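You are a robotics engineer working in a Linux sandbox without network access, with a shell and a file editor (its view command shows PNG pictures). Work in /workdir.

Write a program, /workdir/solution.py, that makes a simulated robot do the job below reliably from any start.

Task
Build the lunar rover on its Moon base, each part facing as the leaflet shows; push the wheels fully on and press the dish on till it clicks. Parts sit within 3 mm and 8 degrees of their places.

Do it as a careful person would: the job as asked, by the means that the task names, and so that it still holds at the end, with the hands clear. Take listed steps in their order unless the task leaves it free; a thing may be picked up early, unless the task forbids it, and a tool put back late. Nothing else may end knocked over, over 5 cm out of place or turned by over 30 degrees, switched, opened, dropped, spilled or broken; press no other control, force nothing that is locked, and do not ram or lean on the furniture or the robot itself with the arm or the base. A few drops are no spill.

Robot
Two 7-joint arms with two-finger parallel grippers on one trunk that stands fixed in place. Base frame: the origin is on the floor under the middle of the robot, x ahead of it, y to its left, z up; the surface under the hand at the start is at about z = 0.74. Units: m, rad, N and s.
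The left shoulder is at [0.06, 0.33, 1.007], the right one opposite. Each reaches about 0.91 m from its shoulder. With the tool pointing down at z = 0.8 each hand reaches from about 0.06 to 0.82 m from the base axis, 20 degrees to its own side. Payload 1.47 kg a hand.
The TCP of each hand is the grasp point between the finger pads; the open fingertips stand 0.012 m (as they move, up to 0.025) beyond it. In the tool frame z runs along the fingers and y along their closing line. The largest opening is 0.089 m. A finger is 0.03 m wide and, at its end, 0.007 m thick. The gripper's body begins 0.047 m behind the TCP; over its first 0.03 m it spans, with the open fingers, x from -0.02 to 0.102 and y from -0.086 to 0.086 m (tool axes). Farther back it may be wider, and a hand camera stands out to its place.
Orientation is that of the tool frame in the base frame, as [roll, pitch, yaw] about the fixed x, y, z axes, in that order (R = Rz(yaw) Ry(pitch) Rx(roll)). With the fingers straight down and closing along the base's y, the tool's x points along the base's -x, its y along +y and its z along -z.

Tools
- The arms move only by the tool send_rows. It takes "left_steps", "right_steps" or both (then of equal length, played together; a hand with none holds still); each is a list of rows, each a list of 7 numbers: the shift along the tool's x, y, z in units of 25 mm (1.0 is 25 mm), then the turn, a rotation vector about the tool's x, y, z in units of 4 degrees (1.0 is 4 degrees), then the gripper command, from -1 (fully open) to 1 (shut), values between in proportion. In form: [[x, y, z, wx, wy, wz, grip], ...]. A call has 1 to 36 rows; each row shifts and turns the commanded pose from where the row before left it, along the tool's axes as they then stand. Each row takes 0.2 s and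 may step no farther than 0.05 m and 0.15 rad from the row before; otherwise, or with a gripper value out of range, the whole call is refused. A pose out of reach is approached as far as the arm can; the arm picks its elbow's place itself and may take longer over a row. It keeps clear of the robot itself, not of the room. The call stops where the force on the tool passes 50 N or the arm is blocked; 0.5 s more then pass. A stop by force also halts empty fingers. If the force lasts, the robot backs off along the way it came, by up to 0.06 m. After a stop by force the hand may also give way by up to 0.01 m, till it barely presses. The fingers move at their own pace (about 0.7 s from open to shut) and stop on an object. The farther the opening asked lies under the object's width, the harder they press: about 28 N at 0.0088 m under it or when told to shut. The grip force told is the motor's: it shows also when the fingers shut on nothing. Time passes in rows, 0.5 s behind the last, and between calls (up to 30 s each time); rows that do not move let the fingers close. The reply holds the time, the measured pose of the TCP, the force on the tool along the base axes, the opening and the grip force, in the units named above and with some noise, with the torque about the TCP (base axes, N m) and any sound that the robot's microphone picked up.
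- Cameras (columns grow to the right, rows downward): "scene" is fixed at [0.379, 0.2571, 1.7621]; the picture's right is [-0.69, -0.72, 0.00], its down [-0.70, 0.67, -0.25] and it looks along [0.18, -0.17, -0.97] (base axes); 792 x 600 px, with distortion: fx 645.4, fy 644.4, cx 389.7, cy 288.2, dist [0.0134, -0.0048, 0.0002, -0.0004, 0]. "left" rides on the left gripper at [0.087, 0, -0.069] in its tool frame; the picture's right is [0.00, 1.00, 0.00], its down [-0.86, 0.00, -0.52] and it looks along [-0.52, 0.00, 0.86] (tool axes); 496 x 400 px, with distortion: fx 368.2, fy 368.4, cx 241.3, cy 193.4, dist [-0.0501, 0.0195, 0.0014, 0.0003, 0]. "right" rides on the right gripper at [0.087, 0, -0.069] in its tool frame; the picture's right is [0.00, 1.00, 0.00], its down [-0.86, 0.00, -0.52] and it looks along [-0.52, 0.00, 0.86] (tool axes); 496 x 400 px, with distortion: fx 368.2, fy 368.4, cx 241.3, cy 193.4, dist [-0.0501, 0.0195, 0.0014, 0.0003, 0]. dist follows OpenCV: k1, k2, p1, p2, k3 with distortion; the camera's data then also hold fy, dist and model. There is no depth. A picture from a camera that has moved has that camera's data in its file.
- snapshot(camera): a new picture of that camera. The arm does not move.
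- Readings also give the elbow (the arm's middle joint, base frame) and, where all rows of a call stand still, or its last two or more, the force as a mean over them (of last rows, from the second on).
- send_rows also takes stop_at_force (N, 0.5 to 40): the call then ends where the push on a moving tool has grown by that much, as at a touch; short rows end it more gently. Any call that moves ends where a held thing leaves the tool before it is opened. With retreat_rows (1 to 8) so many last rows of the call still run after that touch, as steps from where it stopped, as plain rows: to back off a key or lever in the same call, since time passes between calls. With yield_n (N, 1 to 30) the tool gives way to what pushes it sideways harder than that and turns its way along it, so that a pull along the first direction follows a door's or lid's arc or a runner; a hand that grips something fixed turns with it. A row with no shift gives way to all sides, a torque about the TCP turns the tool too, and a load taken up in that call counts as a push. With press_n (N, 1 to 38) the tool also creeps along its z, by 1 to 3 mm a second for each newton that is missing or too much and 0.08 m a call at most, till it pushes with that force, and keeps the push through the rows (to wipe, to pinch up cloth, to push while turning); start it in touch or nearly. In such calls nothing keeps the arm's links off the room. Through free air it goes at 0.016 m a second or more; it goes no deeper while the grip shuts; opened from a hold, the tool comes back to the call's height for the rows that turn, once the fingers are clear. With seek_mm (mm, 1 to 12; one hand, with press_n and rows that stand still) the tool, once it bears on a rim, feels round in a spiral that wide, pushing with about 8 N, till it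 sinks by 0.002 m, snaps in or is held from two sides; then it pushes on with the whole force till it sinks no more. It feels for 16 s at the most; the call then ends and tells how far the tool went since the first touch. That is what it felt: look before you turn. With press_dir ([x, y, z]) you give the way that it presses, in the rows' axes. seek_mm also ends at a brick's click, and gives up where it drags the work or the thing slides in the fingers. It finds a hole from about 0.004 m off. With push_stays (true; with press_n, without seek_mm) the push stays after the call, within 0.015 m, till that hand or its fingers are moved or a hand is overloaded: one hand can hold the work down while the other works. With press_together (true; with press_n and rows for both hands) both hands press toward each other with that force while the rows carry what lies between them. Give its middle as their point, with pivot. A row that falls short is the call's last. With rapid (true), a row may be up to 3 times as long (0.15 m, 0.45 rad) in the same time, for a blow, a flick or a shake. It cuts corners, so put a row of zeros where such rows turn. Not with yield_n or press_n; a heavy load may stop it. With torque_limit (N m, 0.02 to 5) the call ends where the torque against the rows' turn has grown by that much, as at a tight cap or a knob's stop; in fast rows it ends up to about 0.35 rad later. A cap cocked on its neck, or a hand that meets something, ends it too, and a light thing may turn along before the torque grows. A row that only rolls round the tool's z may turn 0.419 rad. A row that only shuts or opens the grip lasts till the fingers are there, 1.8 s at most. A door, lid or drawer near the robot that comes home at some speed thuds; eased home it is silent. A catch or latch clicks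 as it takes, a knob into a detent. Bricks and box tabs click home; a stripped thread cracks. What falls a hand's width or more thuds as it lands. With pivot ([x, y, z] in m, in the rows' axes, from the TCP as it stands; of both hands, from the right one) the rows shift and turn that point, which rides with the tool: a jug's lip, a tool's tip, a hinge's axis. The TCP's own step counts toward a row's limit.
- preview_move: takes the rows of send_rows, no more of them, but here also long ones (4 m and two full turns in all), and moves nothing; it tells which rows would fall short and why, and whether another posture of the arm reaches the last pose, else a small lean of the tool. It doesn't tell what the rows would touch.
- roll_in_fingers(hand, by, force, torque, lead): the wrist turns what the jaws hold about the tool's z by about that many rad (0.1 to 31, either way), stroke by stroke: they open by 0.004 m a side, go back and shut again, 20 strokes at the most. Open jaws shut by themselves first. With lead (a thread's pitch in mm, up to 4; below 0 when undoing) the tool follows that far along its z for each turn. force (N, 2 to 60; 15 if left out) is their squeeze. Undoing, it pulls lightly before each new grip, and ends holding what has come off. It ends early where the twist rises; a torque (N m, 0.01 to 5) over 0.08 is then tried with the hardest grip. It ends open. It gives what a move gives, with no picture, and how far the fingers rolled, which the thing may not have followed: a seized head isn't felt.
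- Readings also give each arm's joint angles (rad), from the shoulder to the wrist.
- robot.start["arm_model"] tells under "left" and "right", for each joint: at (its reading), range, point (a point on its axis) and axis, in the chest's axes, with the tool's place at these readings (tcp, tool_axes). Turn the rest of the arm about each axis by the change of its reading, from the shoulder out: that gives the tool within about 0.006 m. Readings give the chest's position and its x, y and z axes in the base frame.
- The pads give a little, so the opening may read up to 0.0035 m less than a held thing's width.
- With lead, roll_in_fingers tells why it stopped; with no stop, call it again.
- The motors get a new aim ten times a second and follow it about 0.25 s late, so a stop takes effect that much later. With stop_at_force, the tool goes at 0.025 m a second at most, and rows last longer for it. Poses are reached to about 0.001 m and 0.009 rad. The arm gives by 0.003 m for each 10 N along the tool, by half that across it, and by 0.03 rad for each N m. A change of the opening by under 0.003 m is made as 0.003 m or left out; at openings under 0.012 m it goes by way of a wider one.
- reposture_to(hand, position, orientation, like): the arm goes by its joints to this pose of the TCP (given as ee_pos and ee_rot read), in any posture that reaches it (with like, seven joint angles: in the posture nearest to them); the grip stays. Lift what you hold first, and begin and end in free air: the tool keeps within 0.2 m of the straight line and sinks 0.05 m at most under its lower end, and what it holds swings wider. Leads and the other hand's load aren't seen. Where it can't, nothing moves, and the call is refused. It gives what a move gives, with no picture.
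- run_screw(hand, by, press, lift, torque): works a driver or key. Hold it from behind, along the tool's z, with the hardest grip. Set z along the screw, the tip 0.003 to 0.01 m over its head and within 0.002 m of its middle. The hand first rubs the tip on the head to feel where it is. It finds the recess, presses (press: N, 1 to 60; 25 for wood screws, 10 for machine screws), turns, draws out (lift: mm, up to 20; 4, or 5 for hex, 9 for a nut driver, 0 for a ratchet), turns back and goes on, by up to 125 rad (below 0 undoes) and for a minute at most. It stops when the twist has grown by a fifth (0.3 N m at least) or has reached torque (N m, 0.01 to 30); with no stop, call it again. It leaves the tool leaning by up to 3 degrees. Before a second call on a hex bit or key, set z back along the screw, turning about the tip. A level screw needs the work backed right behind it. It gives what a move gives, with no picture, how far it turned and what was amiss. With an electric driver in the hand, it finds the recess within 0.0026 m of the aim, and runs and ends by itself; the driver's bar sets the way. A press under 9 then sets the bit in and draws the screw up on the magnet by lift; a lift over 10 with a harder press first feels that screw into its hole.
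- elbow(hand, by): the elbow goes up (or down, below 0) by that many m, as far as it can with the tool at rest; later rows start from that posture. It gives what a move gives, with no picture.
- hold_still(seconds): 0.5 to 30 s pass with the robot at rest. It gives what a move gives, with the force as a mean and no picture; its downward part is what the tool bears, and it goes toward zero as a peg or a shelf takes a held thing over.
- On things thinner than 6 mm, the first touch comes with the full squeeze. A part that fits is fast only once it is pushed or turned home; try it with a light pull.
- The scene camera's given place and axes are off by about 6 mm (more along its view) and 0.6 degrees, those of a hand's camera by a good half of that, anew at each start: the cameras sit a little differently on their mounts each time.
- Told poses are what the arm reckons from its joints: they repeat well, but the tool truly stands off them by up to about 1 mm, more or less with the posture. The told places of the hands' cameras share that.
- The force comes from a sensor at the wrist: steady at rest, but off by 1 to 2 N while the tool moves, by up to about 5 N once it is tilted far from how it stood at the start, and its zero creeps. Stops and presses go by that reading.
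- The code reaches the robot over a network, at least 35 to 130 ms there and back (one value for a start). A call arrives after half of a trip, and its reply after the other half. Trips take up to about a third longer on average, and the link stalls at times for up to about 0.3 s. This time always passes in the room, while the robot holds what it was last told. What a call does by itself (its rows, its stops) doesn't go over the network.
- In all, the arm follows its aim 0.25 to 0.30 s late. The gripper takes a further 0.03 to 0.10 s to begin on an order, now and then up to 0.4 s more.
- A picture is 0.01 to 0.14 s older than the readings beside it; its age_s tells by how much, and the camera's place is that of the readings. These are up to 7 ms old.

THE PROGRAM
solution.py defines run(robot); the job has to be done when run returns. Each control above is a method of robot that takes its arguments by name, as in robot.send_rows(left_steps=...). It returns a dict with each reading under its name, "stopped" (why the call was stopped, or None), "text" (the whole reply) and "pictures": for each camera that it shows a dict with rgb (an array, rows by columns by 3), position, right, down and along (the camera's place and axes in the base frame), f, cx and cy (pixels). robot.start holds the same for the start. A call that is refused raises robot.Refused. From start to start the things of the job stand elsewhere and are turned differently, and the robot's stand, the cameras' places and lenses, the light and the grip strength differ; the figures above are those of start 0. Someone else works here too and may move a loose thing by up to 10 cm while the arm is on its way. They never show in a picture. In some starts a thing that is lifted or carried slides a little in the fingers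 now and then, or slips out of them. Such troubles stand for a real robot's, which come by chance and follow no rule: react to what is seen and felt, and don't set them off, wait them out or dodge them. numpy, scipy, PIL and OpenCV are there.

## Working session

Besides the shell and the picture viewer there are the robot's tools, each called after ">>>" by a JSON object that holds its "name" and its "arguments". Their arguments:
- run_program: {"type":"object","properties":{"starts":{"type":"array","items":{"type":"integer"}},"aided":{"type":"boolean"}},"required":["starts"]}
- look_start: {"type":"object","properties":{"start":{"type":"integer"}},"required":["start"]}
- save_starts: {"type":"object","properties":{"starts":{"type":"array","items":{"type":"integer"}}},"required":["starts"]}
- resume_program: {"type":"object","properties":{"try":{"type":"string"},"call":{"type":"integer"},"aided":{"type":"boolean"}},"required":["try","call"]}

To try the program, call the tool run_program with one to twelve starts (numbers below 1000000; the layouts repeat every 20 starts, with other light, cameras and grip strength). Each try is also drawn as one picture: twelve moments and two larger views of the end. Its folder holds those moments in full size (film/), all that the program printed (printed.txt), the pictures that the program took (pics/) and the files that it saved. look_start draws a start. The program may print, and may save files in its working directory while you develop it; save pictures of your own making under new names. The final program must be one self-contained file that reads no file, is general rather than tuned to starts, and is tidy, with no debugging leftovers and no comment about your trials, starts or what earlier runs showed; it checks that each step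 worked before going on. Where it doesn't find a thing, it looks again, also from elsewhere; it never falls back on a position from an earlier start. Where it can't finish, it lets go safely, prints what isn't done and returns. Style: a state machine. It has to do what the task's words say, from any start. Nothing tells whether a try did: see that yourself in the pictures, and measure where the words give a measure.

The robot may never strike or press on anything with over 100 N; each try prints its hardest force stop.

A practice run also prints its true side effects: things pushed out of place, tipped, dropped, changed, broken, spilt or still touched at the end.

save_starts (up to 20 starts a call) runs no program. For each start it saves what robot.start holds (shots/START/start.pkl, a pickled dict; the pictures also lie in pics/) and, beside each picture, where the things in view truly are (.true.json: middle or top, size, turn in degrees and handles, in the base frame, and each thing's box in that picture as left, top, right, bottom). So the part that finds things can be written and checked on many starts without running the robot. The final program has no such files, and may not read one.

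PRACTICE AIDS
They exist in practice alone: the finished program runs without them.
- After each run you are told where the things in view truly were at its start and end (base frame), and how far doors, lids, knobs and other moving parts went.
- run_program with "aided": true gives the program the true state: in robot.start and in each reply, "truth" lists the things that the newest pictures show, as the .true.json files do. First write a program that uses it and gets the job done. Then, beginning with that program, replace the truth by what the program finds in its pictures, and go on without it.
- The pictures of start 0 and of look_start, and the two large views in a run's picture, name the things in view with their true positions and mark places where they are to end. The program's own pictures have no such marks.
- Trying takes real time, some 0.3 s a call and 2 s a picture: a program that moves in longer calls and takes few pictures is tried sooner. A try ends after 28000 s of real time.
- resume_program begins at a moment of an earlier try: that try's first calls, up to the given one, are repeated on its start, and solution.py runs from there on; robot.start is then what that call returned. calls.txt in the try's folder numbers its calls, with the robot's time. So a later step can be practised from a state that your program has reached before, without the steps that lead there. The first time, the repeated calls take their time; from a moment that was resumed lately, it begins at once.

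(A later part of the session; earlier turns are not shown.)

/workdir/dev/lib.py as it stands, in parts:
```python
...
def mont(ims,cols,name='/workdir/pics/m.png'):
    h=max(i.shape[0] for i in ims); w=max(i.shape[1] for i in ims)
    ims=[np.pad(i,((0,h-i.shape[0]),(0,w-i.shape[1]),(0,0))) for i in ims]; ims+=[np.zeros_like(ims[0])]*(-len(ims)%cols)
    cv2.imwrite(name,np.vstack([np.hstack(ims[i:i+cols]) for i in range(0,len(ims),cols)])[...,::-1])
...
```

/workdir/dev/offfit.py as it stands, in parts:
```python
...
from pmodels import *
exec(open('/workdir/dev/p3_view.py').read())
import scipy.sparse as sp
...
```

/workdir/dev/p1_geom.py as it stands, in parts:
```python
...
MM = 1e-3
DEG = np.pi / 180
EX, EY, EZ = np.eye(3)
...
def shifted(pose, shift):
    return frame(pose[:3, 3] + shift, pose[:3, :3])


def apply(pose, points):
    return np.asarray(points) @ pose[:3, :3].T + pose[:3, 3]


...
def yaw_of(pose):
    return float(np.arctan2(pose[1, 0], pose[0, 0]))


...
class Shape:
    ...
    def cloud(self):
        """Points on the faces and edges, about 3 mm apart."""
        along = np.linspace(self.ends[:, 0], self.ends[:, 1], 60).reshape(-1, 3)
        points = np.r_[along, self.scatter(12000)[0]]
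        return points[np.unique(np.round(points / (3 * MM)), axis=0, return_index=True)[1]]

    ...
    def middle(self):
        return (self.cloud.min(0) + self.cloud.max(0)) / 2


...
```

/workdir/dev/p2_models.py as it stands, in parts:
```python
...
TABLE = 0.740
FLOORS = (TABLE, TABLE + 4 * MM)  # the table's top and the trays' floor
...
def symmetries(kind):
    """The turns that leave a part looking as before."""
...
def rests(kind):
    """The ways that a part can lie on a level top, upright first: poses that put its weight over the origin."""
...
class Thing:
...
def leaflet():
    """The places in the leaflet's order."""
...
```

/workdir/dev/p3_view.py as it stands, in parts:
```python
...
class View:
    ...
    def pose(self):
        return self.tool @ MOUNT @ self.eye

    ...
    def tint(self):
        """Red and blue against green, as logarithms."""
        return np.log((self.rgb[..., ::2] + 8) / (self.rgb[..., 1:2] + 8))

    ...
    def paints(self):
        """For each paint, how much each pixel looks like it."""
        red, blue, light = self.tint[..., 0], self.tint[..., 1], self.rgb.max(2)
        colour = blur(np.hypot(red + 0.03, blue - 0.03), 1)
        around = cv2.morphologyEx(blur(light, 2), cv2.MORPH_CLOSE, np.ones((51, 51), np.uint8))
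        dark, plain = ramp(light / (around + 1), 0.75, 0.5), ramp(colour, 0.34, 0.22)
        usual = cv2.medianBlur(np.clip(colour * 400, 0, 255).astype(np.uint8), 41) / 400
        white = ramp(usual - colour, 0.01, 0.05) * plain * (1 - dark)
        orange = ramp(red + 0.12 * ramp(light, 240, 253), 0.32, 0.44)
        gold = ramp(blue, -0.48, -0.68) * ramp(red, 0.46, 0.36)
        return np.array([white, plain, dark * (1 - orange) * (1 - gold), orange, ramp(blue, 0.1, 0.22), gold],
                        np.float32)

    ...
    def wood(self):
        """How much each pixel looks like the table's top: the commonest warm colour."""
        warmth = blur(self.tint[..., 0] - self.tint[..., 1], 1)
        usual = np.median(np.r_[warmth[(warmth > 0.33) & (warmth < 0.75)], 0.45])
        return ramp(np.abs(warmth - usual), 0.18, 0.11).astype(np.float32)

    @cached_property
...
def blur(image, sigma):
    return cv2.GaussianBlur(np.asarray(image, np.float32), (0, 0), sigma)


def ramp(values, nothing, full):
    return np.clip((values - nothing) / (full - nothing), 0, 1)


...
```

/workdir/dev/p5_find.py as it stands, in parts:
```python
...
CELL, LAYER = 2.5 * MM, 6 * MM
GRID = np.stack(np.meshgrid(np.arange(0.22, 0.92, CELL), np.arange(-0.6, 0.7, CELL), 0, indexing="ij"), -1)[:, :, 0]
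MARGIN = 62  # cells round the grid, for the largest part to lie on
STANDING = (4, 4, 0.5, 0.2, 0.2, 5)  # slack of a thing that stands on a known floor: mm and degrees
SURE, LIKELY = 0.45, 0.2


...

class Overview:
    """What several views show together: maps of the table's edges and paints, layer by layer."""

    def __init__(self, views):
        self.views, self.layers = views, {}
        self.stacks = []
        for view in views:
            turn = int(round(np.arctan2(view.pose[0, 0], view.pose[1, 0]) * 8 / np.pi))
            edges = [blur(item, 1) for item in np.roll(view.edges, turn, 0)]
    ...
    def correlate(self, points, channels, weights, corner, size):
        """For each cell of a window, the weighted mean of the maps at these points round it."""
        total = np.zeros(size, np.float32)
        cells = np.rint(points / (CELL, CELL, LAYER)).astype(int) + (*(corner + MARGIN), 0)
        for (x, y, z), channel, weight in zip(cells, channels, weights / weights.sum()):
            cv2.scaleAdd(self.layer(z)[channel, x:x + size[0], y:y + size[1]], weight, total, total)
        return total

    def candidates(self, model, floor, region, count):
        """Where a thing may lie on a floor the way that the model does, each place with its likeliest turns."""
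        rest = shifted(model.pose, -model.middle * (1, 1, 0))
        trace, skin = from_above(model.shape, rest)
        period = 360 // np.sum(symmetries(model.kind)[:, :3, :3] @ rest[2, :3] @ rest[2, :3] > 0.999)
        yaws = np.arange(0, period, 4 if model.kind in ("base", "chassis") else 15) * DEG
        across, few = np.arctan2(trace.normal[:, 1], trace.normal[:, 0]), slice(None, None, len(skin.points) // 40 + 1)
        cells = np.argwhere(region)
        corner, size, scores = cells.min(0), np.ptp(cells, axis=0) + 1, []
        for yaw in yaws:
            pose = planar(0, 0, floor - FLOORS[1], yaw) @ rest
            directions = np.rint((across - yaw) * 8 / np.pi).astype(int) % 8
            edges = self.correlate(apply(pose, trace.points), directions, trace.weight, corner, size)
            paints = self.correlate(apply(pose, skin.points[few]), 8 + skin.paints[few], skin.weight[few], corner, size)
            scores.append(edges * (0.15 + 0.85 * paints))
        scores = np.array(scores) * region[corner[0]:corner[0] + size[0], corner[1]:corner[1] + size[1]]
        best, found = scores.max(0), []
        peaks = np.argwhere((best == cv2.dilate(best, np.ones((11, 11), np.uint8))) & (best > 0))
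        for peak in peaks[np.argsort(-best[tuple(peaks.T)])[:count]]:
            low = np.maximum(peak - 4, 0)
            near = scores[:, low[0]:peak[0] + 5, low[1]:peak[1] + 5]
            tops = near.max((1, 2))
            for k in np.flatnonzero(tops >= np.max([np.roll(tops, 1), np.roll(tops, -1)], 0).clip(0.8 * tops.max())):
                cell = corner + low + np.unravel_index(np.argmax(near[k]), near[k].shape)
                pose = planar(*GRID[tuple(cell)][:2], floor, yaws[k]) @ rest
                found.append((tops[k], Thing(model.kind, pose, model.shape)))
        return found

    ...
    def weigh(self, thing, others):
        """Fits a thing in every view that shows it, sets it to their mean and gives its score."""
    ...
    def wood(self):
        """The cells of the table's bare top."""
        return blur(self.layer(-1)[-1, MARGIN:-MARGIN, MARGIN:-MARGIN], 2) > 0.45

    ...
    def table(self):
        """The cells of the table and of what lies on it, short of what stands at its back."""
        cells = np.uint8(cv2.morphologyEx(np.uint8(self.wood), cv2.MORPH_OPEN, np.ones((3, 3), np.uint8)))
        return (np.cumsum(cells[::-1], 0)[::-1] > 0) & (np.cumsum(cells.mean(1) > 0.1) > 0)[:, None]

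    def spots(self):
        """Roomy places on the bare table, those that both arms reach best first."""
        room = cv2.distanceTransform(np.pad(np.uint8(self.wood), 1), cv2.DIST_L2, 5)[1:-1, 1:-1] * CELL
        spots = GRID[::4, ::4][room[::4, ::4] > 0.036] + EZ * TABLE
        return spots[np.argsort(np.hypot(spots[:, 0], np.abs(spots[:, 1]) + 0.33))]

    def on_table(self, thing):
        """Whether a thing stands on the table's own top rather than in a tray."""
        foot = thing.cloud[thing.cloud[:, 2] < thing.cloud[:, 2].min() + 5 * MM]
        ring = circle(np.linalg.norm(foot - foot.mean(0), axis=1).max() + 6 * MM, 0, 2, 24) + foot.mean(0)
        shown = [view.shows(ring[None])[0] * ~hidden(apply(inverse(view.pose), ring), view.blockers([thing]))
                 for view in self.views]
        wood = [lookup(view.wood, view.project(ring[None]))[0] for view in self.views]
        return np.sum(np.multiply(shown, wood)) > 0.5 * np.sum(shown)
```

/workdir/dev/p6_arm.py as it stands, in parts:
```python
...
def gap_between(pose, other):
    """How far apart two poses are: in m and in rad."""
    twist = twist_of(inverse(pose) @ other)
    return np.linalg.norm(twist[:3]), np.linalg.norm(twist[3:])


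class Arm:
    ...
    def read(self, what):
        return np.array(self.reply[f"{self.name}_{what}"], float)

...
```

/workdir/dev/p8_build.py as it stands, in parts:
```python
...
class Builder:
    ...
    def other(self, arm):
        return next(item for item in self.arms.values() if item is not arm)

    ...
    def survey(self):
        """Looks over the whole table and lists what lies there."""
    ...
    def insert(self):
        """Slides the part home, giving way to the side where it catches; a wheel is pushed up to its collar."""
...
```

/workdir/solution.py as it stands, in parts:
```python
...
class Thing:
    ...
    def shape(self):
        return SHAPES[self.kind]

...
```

View /workdir/pics/m.png

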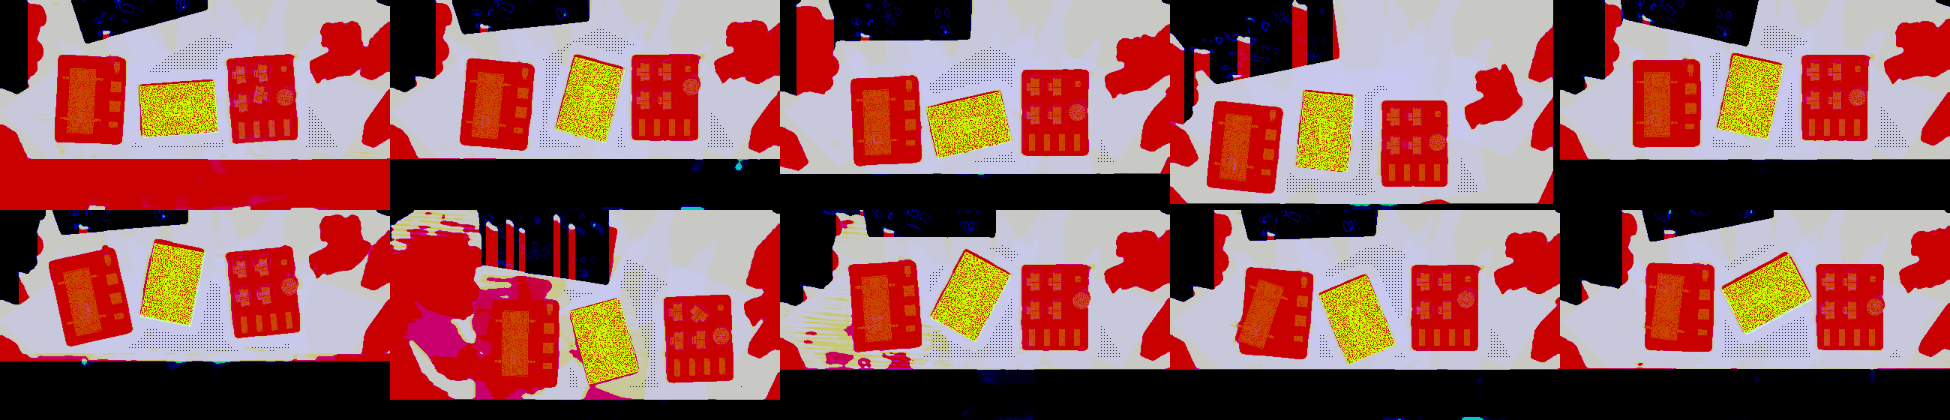

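```bash
cd /workdir
grep -v "^   v" runs/014_start26/dev.txt | cut -c1-260 | head -14; python3 -c "
import cv2
im=cv2.imread('runs/011_start12/film.png'); print(im.shape); h=im.shape[0]; cv2.imwrite('pics/m.png',im[int(h*.52):])"; ls runs/011_start12/film | tail -4
```

```text
#0 t0 r0 SURVEY  
#12 t0 r13 CHOOSE  
#12 t0 r13 APPROACH chassis left [482. 283. 744.] cost 1.1 w85 lean 0/0 roll 185/54
#16 t0 r21 GRASP chassis 
#23 t0 r29 CARRY chassis 
   SHORT right [  9.4 -94.6  -9.2] [ 0.5  3.  21. ] [-1.382 -2.018  0.538  2.421  1.216  2.423  2.843] ut of reach, approached as far as the arm can: row 14 (row 14: the arm would meet the robot's body; short by 0.032 m and 0.122 rad)
right joints allow a turn about the tool's z of: [0.175, 0.0]
chest position: [-0.0001, -0.0002, 1.0069]
chest axes: [[1.0, 0.0, 0.0], [0.0, 1.0, 0.0], [0.0, 0.0, 1.0]]
#25 t43 r38 ALIGN chassis 
#36 t53 r54 INSERT chassis 
   #37 t55 l 19 {'stop_at_force': 2.5} [0.4875, -0.0137, 0.8009] F [0.0, -0.4, -1.1] o 0.0846 stopped in row 7 (left hand): force 
   #38 t56 l 1  [0.4875, -0.0137, 0.8008] F [-0.4, -0.1, -0.8] o 0.0846  
   #39 t57 l 1  [0.4874, -0.0137, 0.8002] F [-0.4, 0.1, -1.0] o 0.0846  
(1000, 1280, 3)
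08_670s.png
09_786s.png
10_968s.png
11_1082s.png
```

View /workdir/pics/m.png

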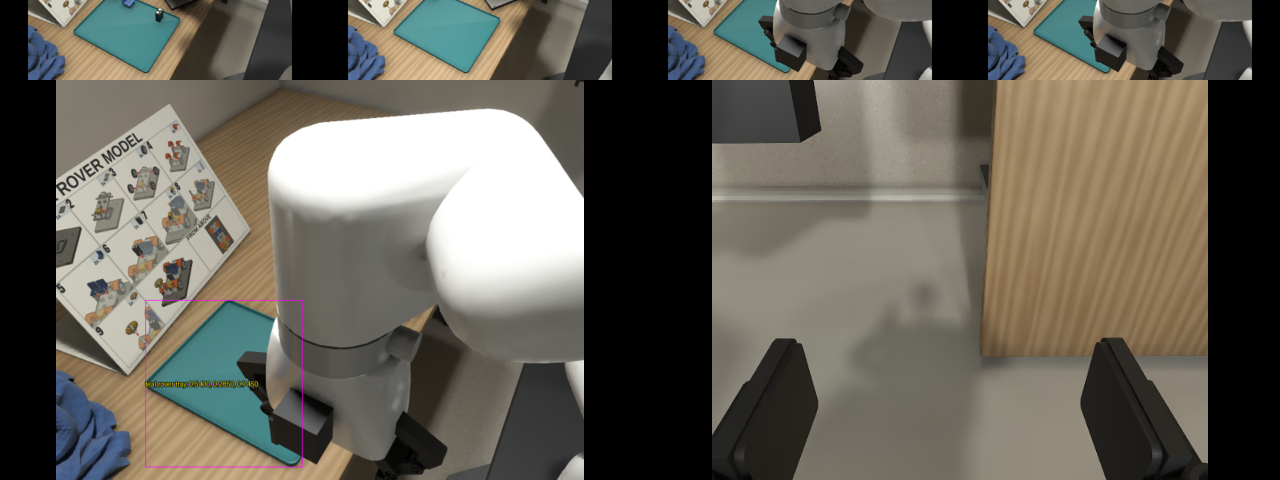

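```bash
cd /workdir/dev; python3 - <<'E'
s=open('p3_view.py').read()
s=s.replace('''        colour = blur(np.hypot(red + 0.03, blue - 0.03), 1)
        around = cv2.morphologyEx(blur(light, 2), cv2.MORPH_CLOSE, np.ones((51, 51), np.uint8))
''','''        colour = blur(np.hypot(red + 0.03, blue - 0.03), 1)
        size = int(0.05 * self.focal[0] / max(self.pose[2, 3] - TABLE - 0.03, 0.1)) | 1
        around = cv2.morphologyEx(blur(light, 2), cv2.MORPH_CLOSE, np.ones((size, size), np.uint8))
''').replace(".astype(np.uint8), 41) / 400",".astype(np.uint8), size) / 400")
s=s.replace('''        """How much each pixel looks like the table's top: the commonest warm colour."""
        warmth = blur(self.tint[..., 0] - self.tint[..., 1], 1)
        usual = np.median(np.r_[warmth[(warmth > 0.33) & (warmth < 0.75)], 0.45])
        return ramp(np.abs(warmth - usual), 0.18, 0.11).astype(np.float32)
''','''        """From 1 where the table's top shows (the commonest warm colour) to -1 where it doesn't; 0 in glare."""
        warmth = blur(self.tint[..., 0] - self.tint[..., 1], 1)
        usual = np.median(np.r_[warmth[(warmth > 0.33) & (warmth < 0.75)], 0.45])
        wood = ramp(np.abs(warmth - usual), 0.18, 0.11)
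        return (wood - (1 - wood) * ramp(self.rgb[..., 0], 252, 240)).astype(np.float32)
''')
open('p3_view.py','w').write(s)
s=open('p5_find.py').read()
s=s.replace("SURE, LIKELY = 0.45, 0.2\n","LIKELY = 0.13  # the least score of something worth a closer look\n")
s=s.replace("MARGIN:-MARGIN], 2) > 0.45","MARGIN:-MARGIN], 2) > 0.05")
s=s.replace("cells.mean(1) > 0.1","cells.mean(1) > 0.3")
s=s.replace("return np.sum(np.multiply(shown, wood)) > 0.5 * np.sum(shown)","return np.sum(np.multiply(shown, wood)) > 0.15 * np.sum(shown)")
s=s.replace('''class Overview:''','''def cells_of(points):
    return np.rint((points[..., :2] - GRID[0, 0, :2]) / CELL).astype(np.int32)


def footprint(things):
    """The cells that these things cover."""
    mask = np.zeros(GRID.shape[:2], np.uint8)
    for thing in things:
        cv2.fillConvexPoly(mask, cv2.convexHull(cells_of(thing.cloud)[:, ::-1]), 1)
    return mask > 0


def overlap(thing, other):
    """Whether two things are too near for both to be there."""
    return np.linalg.norm(thing.cloud[:, :2] - other.middle[:2], axis=1).min() < 6 * MM


class Overview:''')
s+='''
    def trust(self, thing, doubts):
        """How likely it is beforehand that a thing lies there like that."""
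        cell = tuple(np.clip(cells_of(thing.middle), 0, np.array(GRID.shape[:2]) - 1))
        failures = sum(doubt.kind == thing.kind and overlap(thing, doubt) for doubt in doubts)
        return (1.0 if upright(thing) else 0.7) * (1.0 if self.table[cell] else 0.6) * 0.8 ** failures

    def search(self, models, floors, count, known, doubts):
        """Up to that many things that lie like one of the models, each on one of the floors (height and cells)."""
        trials = [trial for model in models for floor, region in floors if region.any()
                  for trial in self.candidates(model, floor, region, count + 3)]
        trials.sort(key=lambda trial: -trial[0] * self.trust(trial[1], doubts) ** 2)
        places = []
        while trials and len(places) < count + 3:
            first = trials[0][1]
            rivals = sorted((trial for trial in trials if overlap(first, trial[1])), key=lambda trial: -trial[0])
            trials = [trial for trial in trials[1:] if trial not in rivals]
            weighed = [(np.sqrt(score * self.weigh(thing, known)), thing)
                       for score, thing in rivals[:5] if score > 0.7 * rivals[0][0]]
            places.append(max(weighed, key=lambda trial: trial[0] * (1.0 if upright(trial[1]) else 0.95)))
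        found = []
        for score, thing in sorted(places, key=lambda trial: -trial[0] * self.trust(trial[1], doubts)):
            if score > LIKELY and len(found) < count and not any(overlap(thing, other) for other in found):
                found.append(thing)
        return found

    def loose_parts(self, wanted, standing, doubts):
        """Finds so many parts of each kind; they may have fallen on the base or the chassis that stand there."""
        found = []
        for kind in ("chassis", "wheel", "fender", "seat", "dish", "camera", "console", "mast"):
            if not wanted[kind]:
                continue
            free, floors = ~footprint(standing[2:] + found), []
            for carrier, top in reversed(list(zip(standing, (15 * MM, 33.7 * MM)))):
                floors.append((carrier.pose[2, 3] + top, free & footprint([carrier])))
                free &= ~footprint([carrier])
            models = [Thing(kind, rest) for rest in rests(kind)]
            for thing in self.search(models, floors + [(FLOORS[1], free)], wanted[kind], standing + found, doubts):
                if thing.cloud[:, 2].min() < FLOORS[1] + 3 * MM:
                    floor = FLOORS[not self.on_table(thing)]
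                    thing.pose = shifted(thing.pose, EZ * (floor - thing.cloud[:, 2].min()))
                found.append(thing)
        return found
'''
s=s.replace('''def overlap(''','''def upright(thing):
    """Whether a part stands the way that it goes on the rover."""
    return abs(thing.pose[2, 0]) < 0.2 if thing.kind == "wheel" else thing.pose[2, 2] > 0.97


def overlap(''')
s=s.replace("    return np.linalg.norm(thing.cloud[:, :2] - other.middle[:2], axis=1).min() < 6 * MM","    return np.linalg.norm(np.r_[thing.cloud, [thing.middle]][:, :2] - other.middle[:2], axis=1).min() < 6 * MM")
open('p5_find.py','w').write(s)
E
cat > t_find.py <<'E'
from lib import *
from collections import Counter
def err(a,b): return np.linalg.norm(a.middle-b.middle),min(gap_between(a.pose@s,b.pose)[1] for s in symmetries(a.kind))
for n in sys.argv[1:]:
    V,T=survey(n); t0=time.time(); O=Overview(V); out=[]
    base=O.search([Thing('base',np.eye(4))],[(TABLE,np.ones_like(O.table))],1,[],[])
    F=base+O.loose_parts(Counter(p.kind for p in leaflet()),base,[]); E=[]
    for t in T:
        e=min((err(c,t) for c in F if c.kind==t.kind),default=(1,0)); E.append(e)
        if e[0]>.004 or e[1]>.15: out.append('%s %.0fmm %.0fdeg'%(t.kind,e[0]*1e3,e[1]/DEG))
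    print(n[-3:],len(F),len(T),'max %.1f mm %.1f deg'%tuple(np.max(E,0)/(MM,DEG)),out,len(O.spots()),'%.0fs'%(time.time()-t0))
E
python3 t_find.py 015_start10{0..4} 014_start{22,26} > /tmp/o1 & python3 t_find.py 015_start10{5..9} 014_start{33,35} > /tmp/o2; wait; cat /tmp/o1 /tmp/o2
```

```text
100 16 16 max 1.9 mm 5.1 deg [] 1415 20s
101 16 16 max 0.9 mm 1.7 deg [] 1353 17s
102 16 16 max 1.5 mm 0.7 deg [] 1771 16s
103 16 16 max 0.8 mm 0.8 deg [] 2355 21s
104 16 16 max 3.2 mm 0.6 deg [] 1272 23s
t22 16 16 max 1.5 mm 1.2 deg [] 1385 18s
t26 16 16 max 1.3 mm 3.6 deg [] 1292 18s
105 16 16 max 416.8 mm 92.1 deg ['wheel 49mm 0deg', 'mast 417mm 92deg'] 1198 17s
106 16 16 max 4.5 mm 2.5 deg ['fender 4mm 0deg', 'fender 4mm 0deg', 'mast 4mm 2deg', 'dish 4mm 2deg'] 1392 18s
107 16 16 max 1.4 mm 7.3 deg [] 1264 21s
108 16 16 max 3.0 mm 2.9 deg [] 1374 21s
109 16 16 max 1.1 mm 1.8 deg [] 1489 24s
t33 16 16 max 1.5 mm 6.1 deg [] 1219 17s
t35 16 16 max 3.2 mm 5.2 deg [] 1339 18s
```

```bash
cd /workdir/dev; cat > /tmp/a.py <<'E'
import sys; sys.path.insert(0,'/workdir/dev')
from lib import *
V,T=survey('015_start106'); O=Overview(V)
for t in T:
    if t.kind in('mast','dish','fender'): print(t.kind,O.on_table(t),end='; ')
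ims=[np.repeat(((v.wood+1)*127).astype(np.uint8)[::-1,::-1,None],3,2) for v in V[4:]]
V,T=survey('015_start105'); O=Overview(V); print()
for k in ('wheel','mast'):
    C=[c for r in rests(k) for c in O.candidates(Thing(k,r),FLOORS[1],~footprint([t for t in T if t.kind!=k and (k=='mast' or t.kind in('base','chassis'))]),7)]
    C.sort(key=lambda c:-c[0]*O.trust(c[1],[])**2)
    for sc,c in C[:11 if k=='wheel' else 6]: print(k,(c.middle*1e3).round(),round(yaw_of(c.pose)/DEG),upright(c),'%.2f'%sc,'%.2f %.2f'%(O.trust(c,[]),O.weigh(c,[])))
    print([(t.middle*1e3).round() for t in T if t.kind==k])
mont(ims,4)
E
python3 /tmp/a.py
```

```text
fender False; fender False; fender False; fender False; mast False; dish False; 
wheel [ 545. -213.  771.] 89 True 0.33 1.00 0.67
wheel [428. 205. 771.] -1 True 0.32 1.00 0.29
wheel [428. 300. 771.] -1 True 0.31 1.00 0.25
wheel [428. 240. 771.] -1 True 0.31 1.00 0.28
wheel [ 540. -163.  771.] 89 True 0.31 1.00 0.72
wheel [428. 180. 771.] -1 True 0.31 1.00 0.28
wheel [ 550. -263.  771.] 89 True 0.29 1.00 0.71
wheel [ 548. -218.  753.] 0 False 0.16 0.70 0.19
wheel [ 553. -268.  753.] 0 False 0.15 0.70 0.21
wheel [ 538. -110.  753.] 0 False 0.15 0.70 0.18
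wheel [ 540. -170.  753.] 0 False 0.14 0.70 0.18
[array([ 537., -114.,  771.]), array([ 542., -164.,  771.]), array([ 547., -213.,  771.]), array([ 552., -263.,  771.])]
mast [ 745. -245.  777.] -1 True 0.13 1.00 0.23
mast [858. 147. 753.] 0 False 0.22 0.70 0.32
mast [858. 152. 753.] -180 False 0.21 0.70 0.37
mast [843. 307. 753.] 0 False 0.21 0.70 0.25
mast [858. 110. 753.] 0 False 0.21 0.70 0.19
mast [843. 310. 753.] -180 False 0.20 0.70 0.25
[array([ 746., -247.,  777.])]
```

View /workdir/pics/m.png

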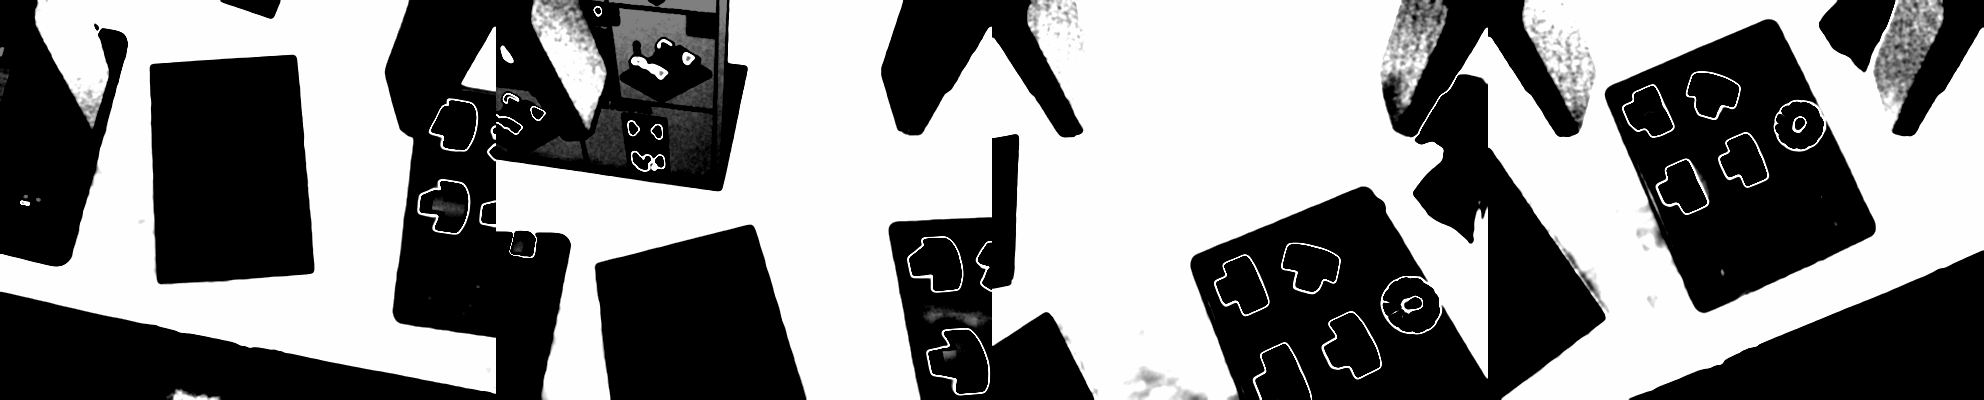

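```bash
cd /workdir/dev; python3 - <<'E'
s=open('p5_find.py').read()
s=s.replace('''            edges = self.correlate(apply(pose, trace.points), directions, trace.weight, corner, size)
''','''            one, other = (self.correlate(apply(pose, trace.points[half]), directions[half], trace.weight[half], *window)
                          for half in (lengthwise, ~lengthwise))
''').replace("skin.weight[few], corner, size)","skin.weight[few], *window)").replace("scores.append(edges * (0.15 + 0.85 * paints))","scores.append(np.sqrt(one * other) * (0.15 + 0.85 * paints))")
s=s.replace('''        corner, size, scores = cells.min(0), np.ptp(cells, axis=0) + 1, []
''','''        corner, size = window = cells.min(0), np.ptp(cells, axis=0) + 1
        lengthwise, scores = np.cos(2 * across) > 0, []
''')
s=s.replace('''        return (np.cumsum(cells[::-1], 0)[::-1] > 0) & (np.cumsum(cells.mean(1) > 0.3) > 0)[:, None]''',
'''        return (np.cumsum(cells[::-1], 0)[::-1] > 3) & (np.cumsum(cells.mean(1) > 0.3) > 3)[:, None]''')
s=s.replace("floor, region, count + 3)]","floor, region, count + 5)]")
open('p5_find.py','w').write(s)
E
python3 t_find.py 015_start10{0..4} > /tmp/o1 & python3 t_find.py 015_start10{5..9}  > /tmp/o2; wait; cat /tmp/o1 /tmp/o2; python3 -m cProfile -s tottime t_find.py 015_start100 | head -18 | cut -c1-130
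```

```text
100 16 16 max 1.9 mm 5.1 deg [] 1415 18s
101 16 16 max 0.9 mm 1.7 deg [] 1353 18s
102 16 16 max 1.5 mm 0.7 deg [] 1771 17s
103 16 16 max 0.8 mm 0.8 deg [] 2355 20s
104 16 16 max 3.2 mm 0.6 deg [] 1272 25s
105 16 16 max 2.2 mm 7.4 deg [] 1198 17s
106 16 16 max 4.5 mm 2.5 deg ['fender 4mm 0deg', 'fender 4mm 0deg', 'mast 4mm 2deg', 'dish 4mm 2deg'] 1392 17s
107 16 16 max 1.4 mm 7.3 deg [] 1264 19s
108 16 16 max 3.0 mm 2.9 deg [] 1374 19s
109 16 16 max 1.1 mm 1.8 deg [] 1489 24s
100 16 16 max 1.9 mm 5.1 deg [] 1415 19s
         8546532 function calls (8521642 primitive calls) in 19.757 seconds

   Ordered by: internal time

   ncalls  tottime  percall  cumtime  percall filename:lineno(function)
   334420    3.922    0.000    3.922    0.000 {scaleAdd}
   155916    3.480    0.000    3.480    0.000 {method 'reduce' of 'numpy.ufunc' objects}
    12414    1.017    0.000    1.017    0.000 {remap}
    58999    0.725    0.000    0.732    0.000 p1_geom.py:48(apply)
     4434    0.678    0.000    3.878    0.001 p1_geom.py:190(hidden)
     5808    0.629    0.000    5.569    0.001 p5_find.py:78(correlate)
    79728    0.619    0.000    0.854    0.000 _index_tricks_impl.py:344(__getitem__)
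    16946    0.517    0.000    0.755    0.000 p3_view.py:26(pixels)
       83    0.407    0.005    6.619    0.080 p5_find.py:86(candidates)
   373195    0.402    0.000    0.402    0.000 {built-in method numpy.array}
     3538    0.321    0.000    5.009    0.001 p3_view.py:118(__init__)
8038/5368    0.278    0.000    2.505    0.000 p1_geom.py:97(loft)
```

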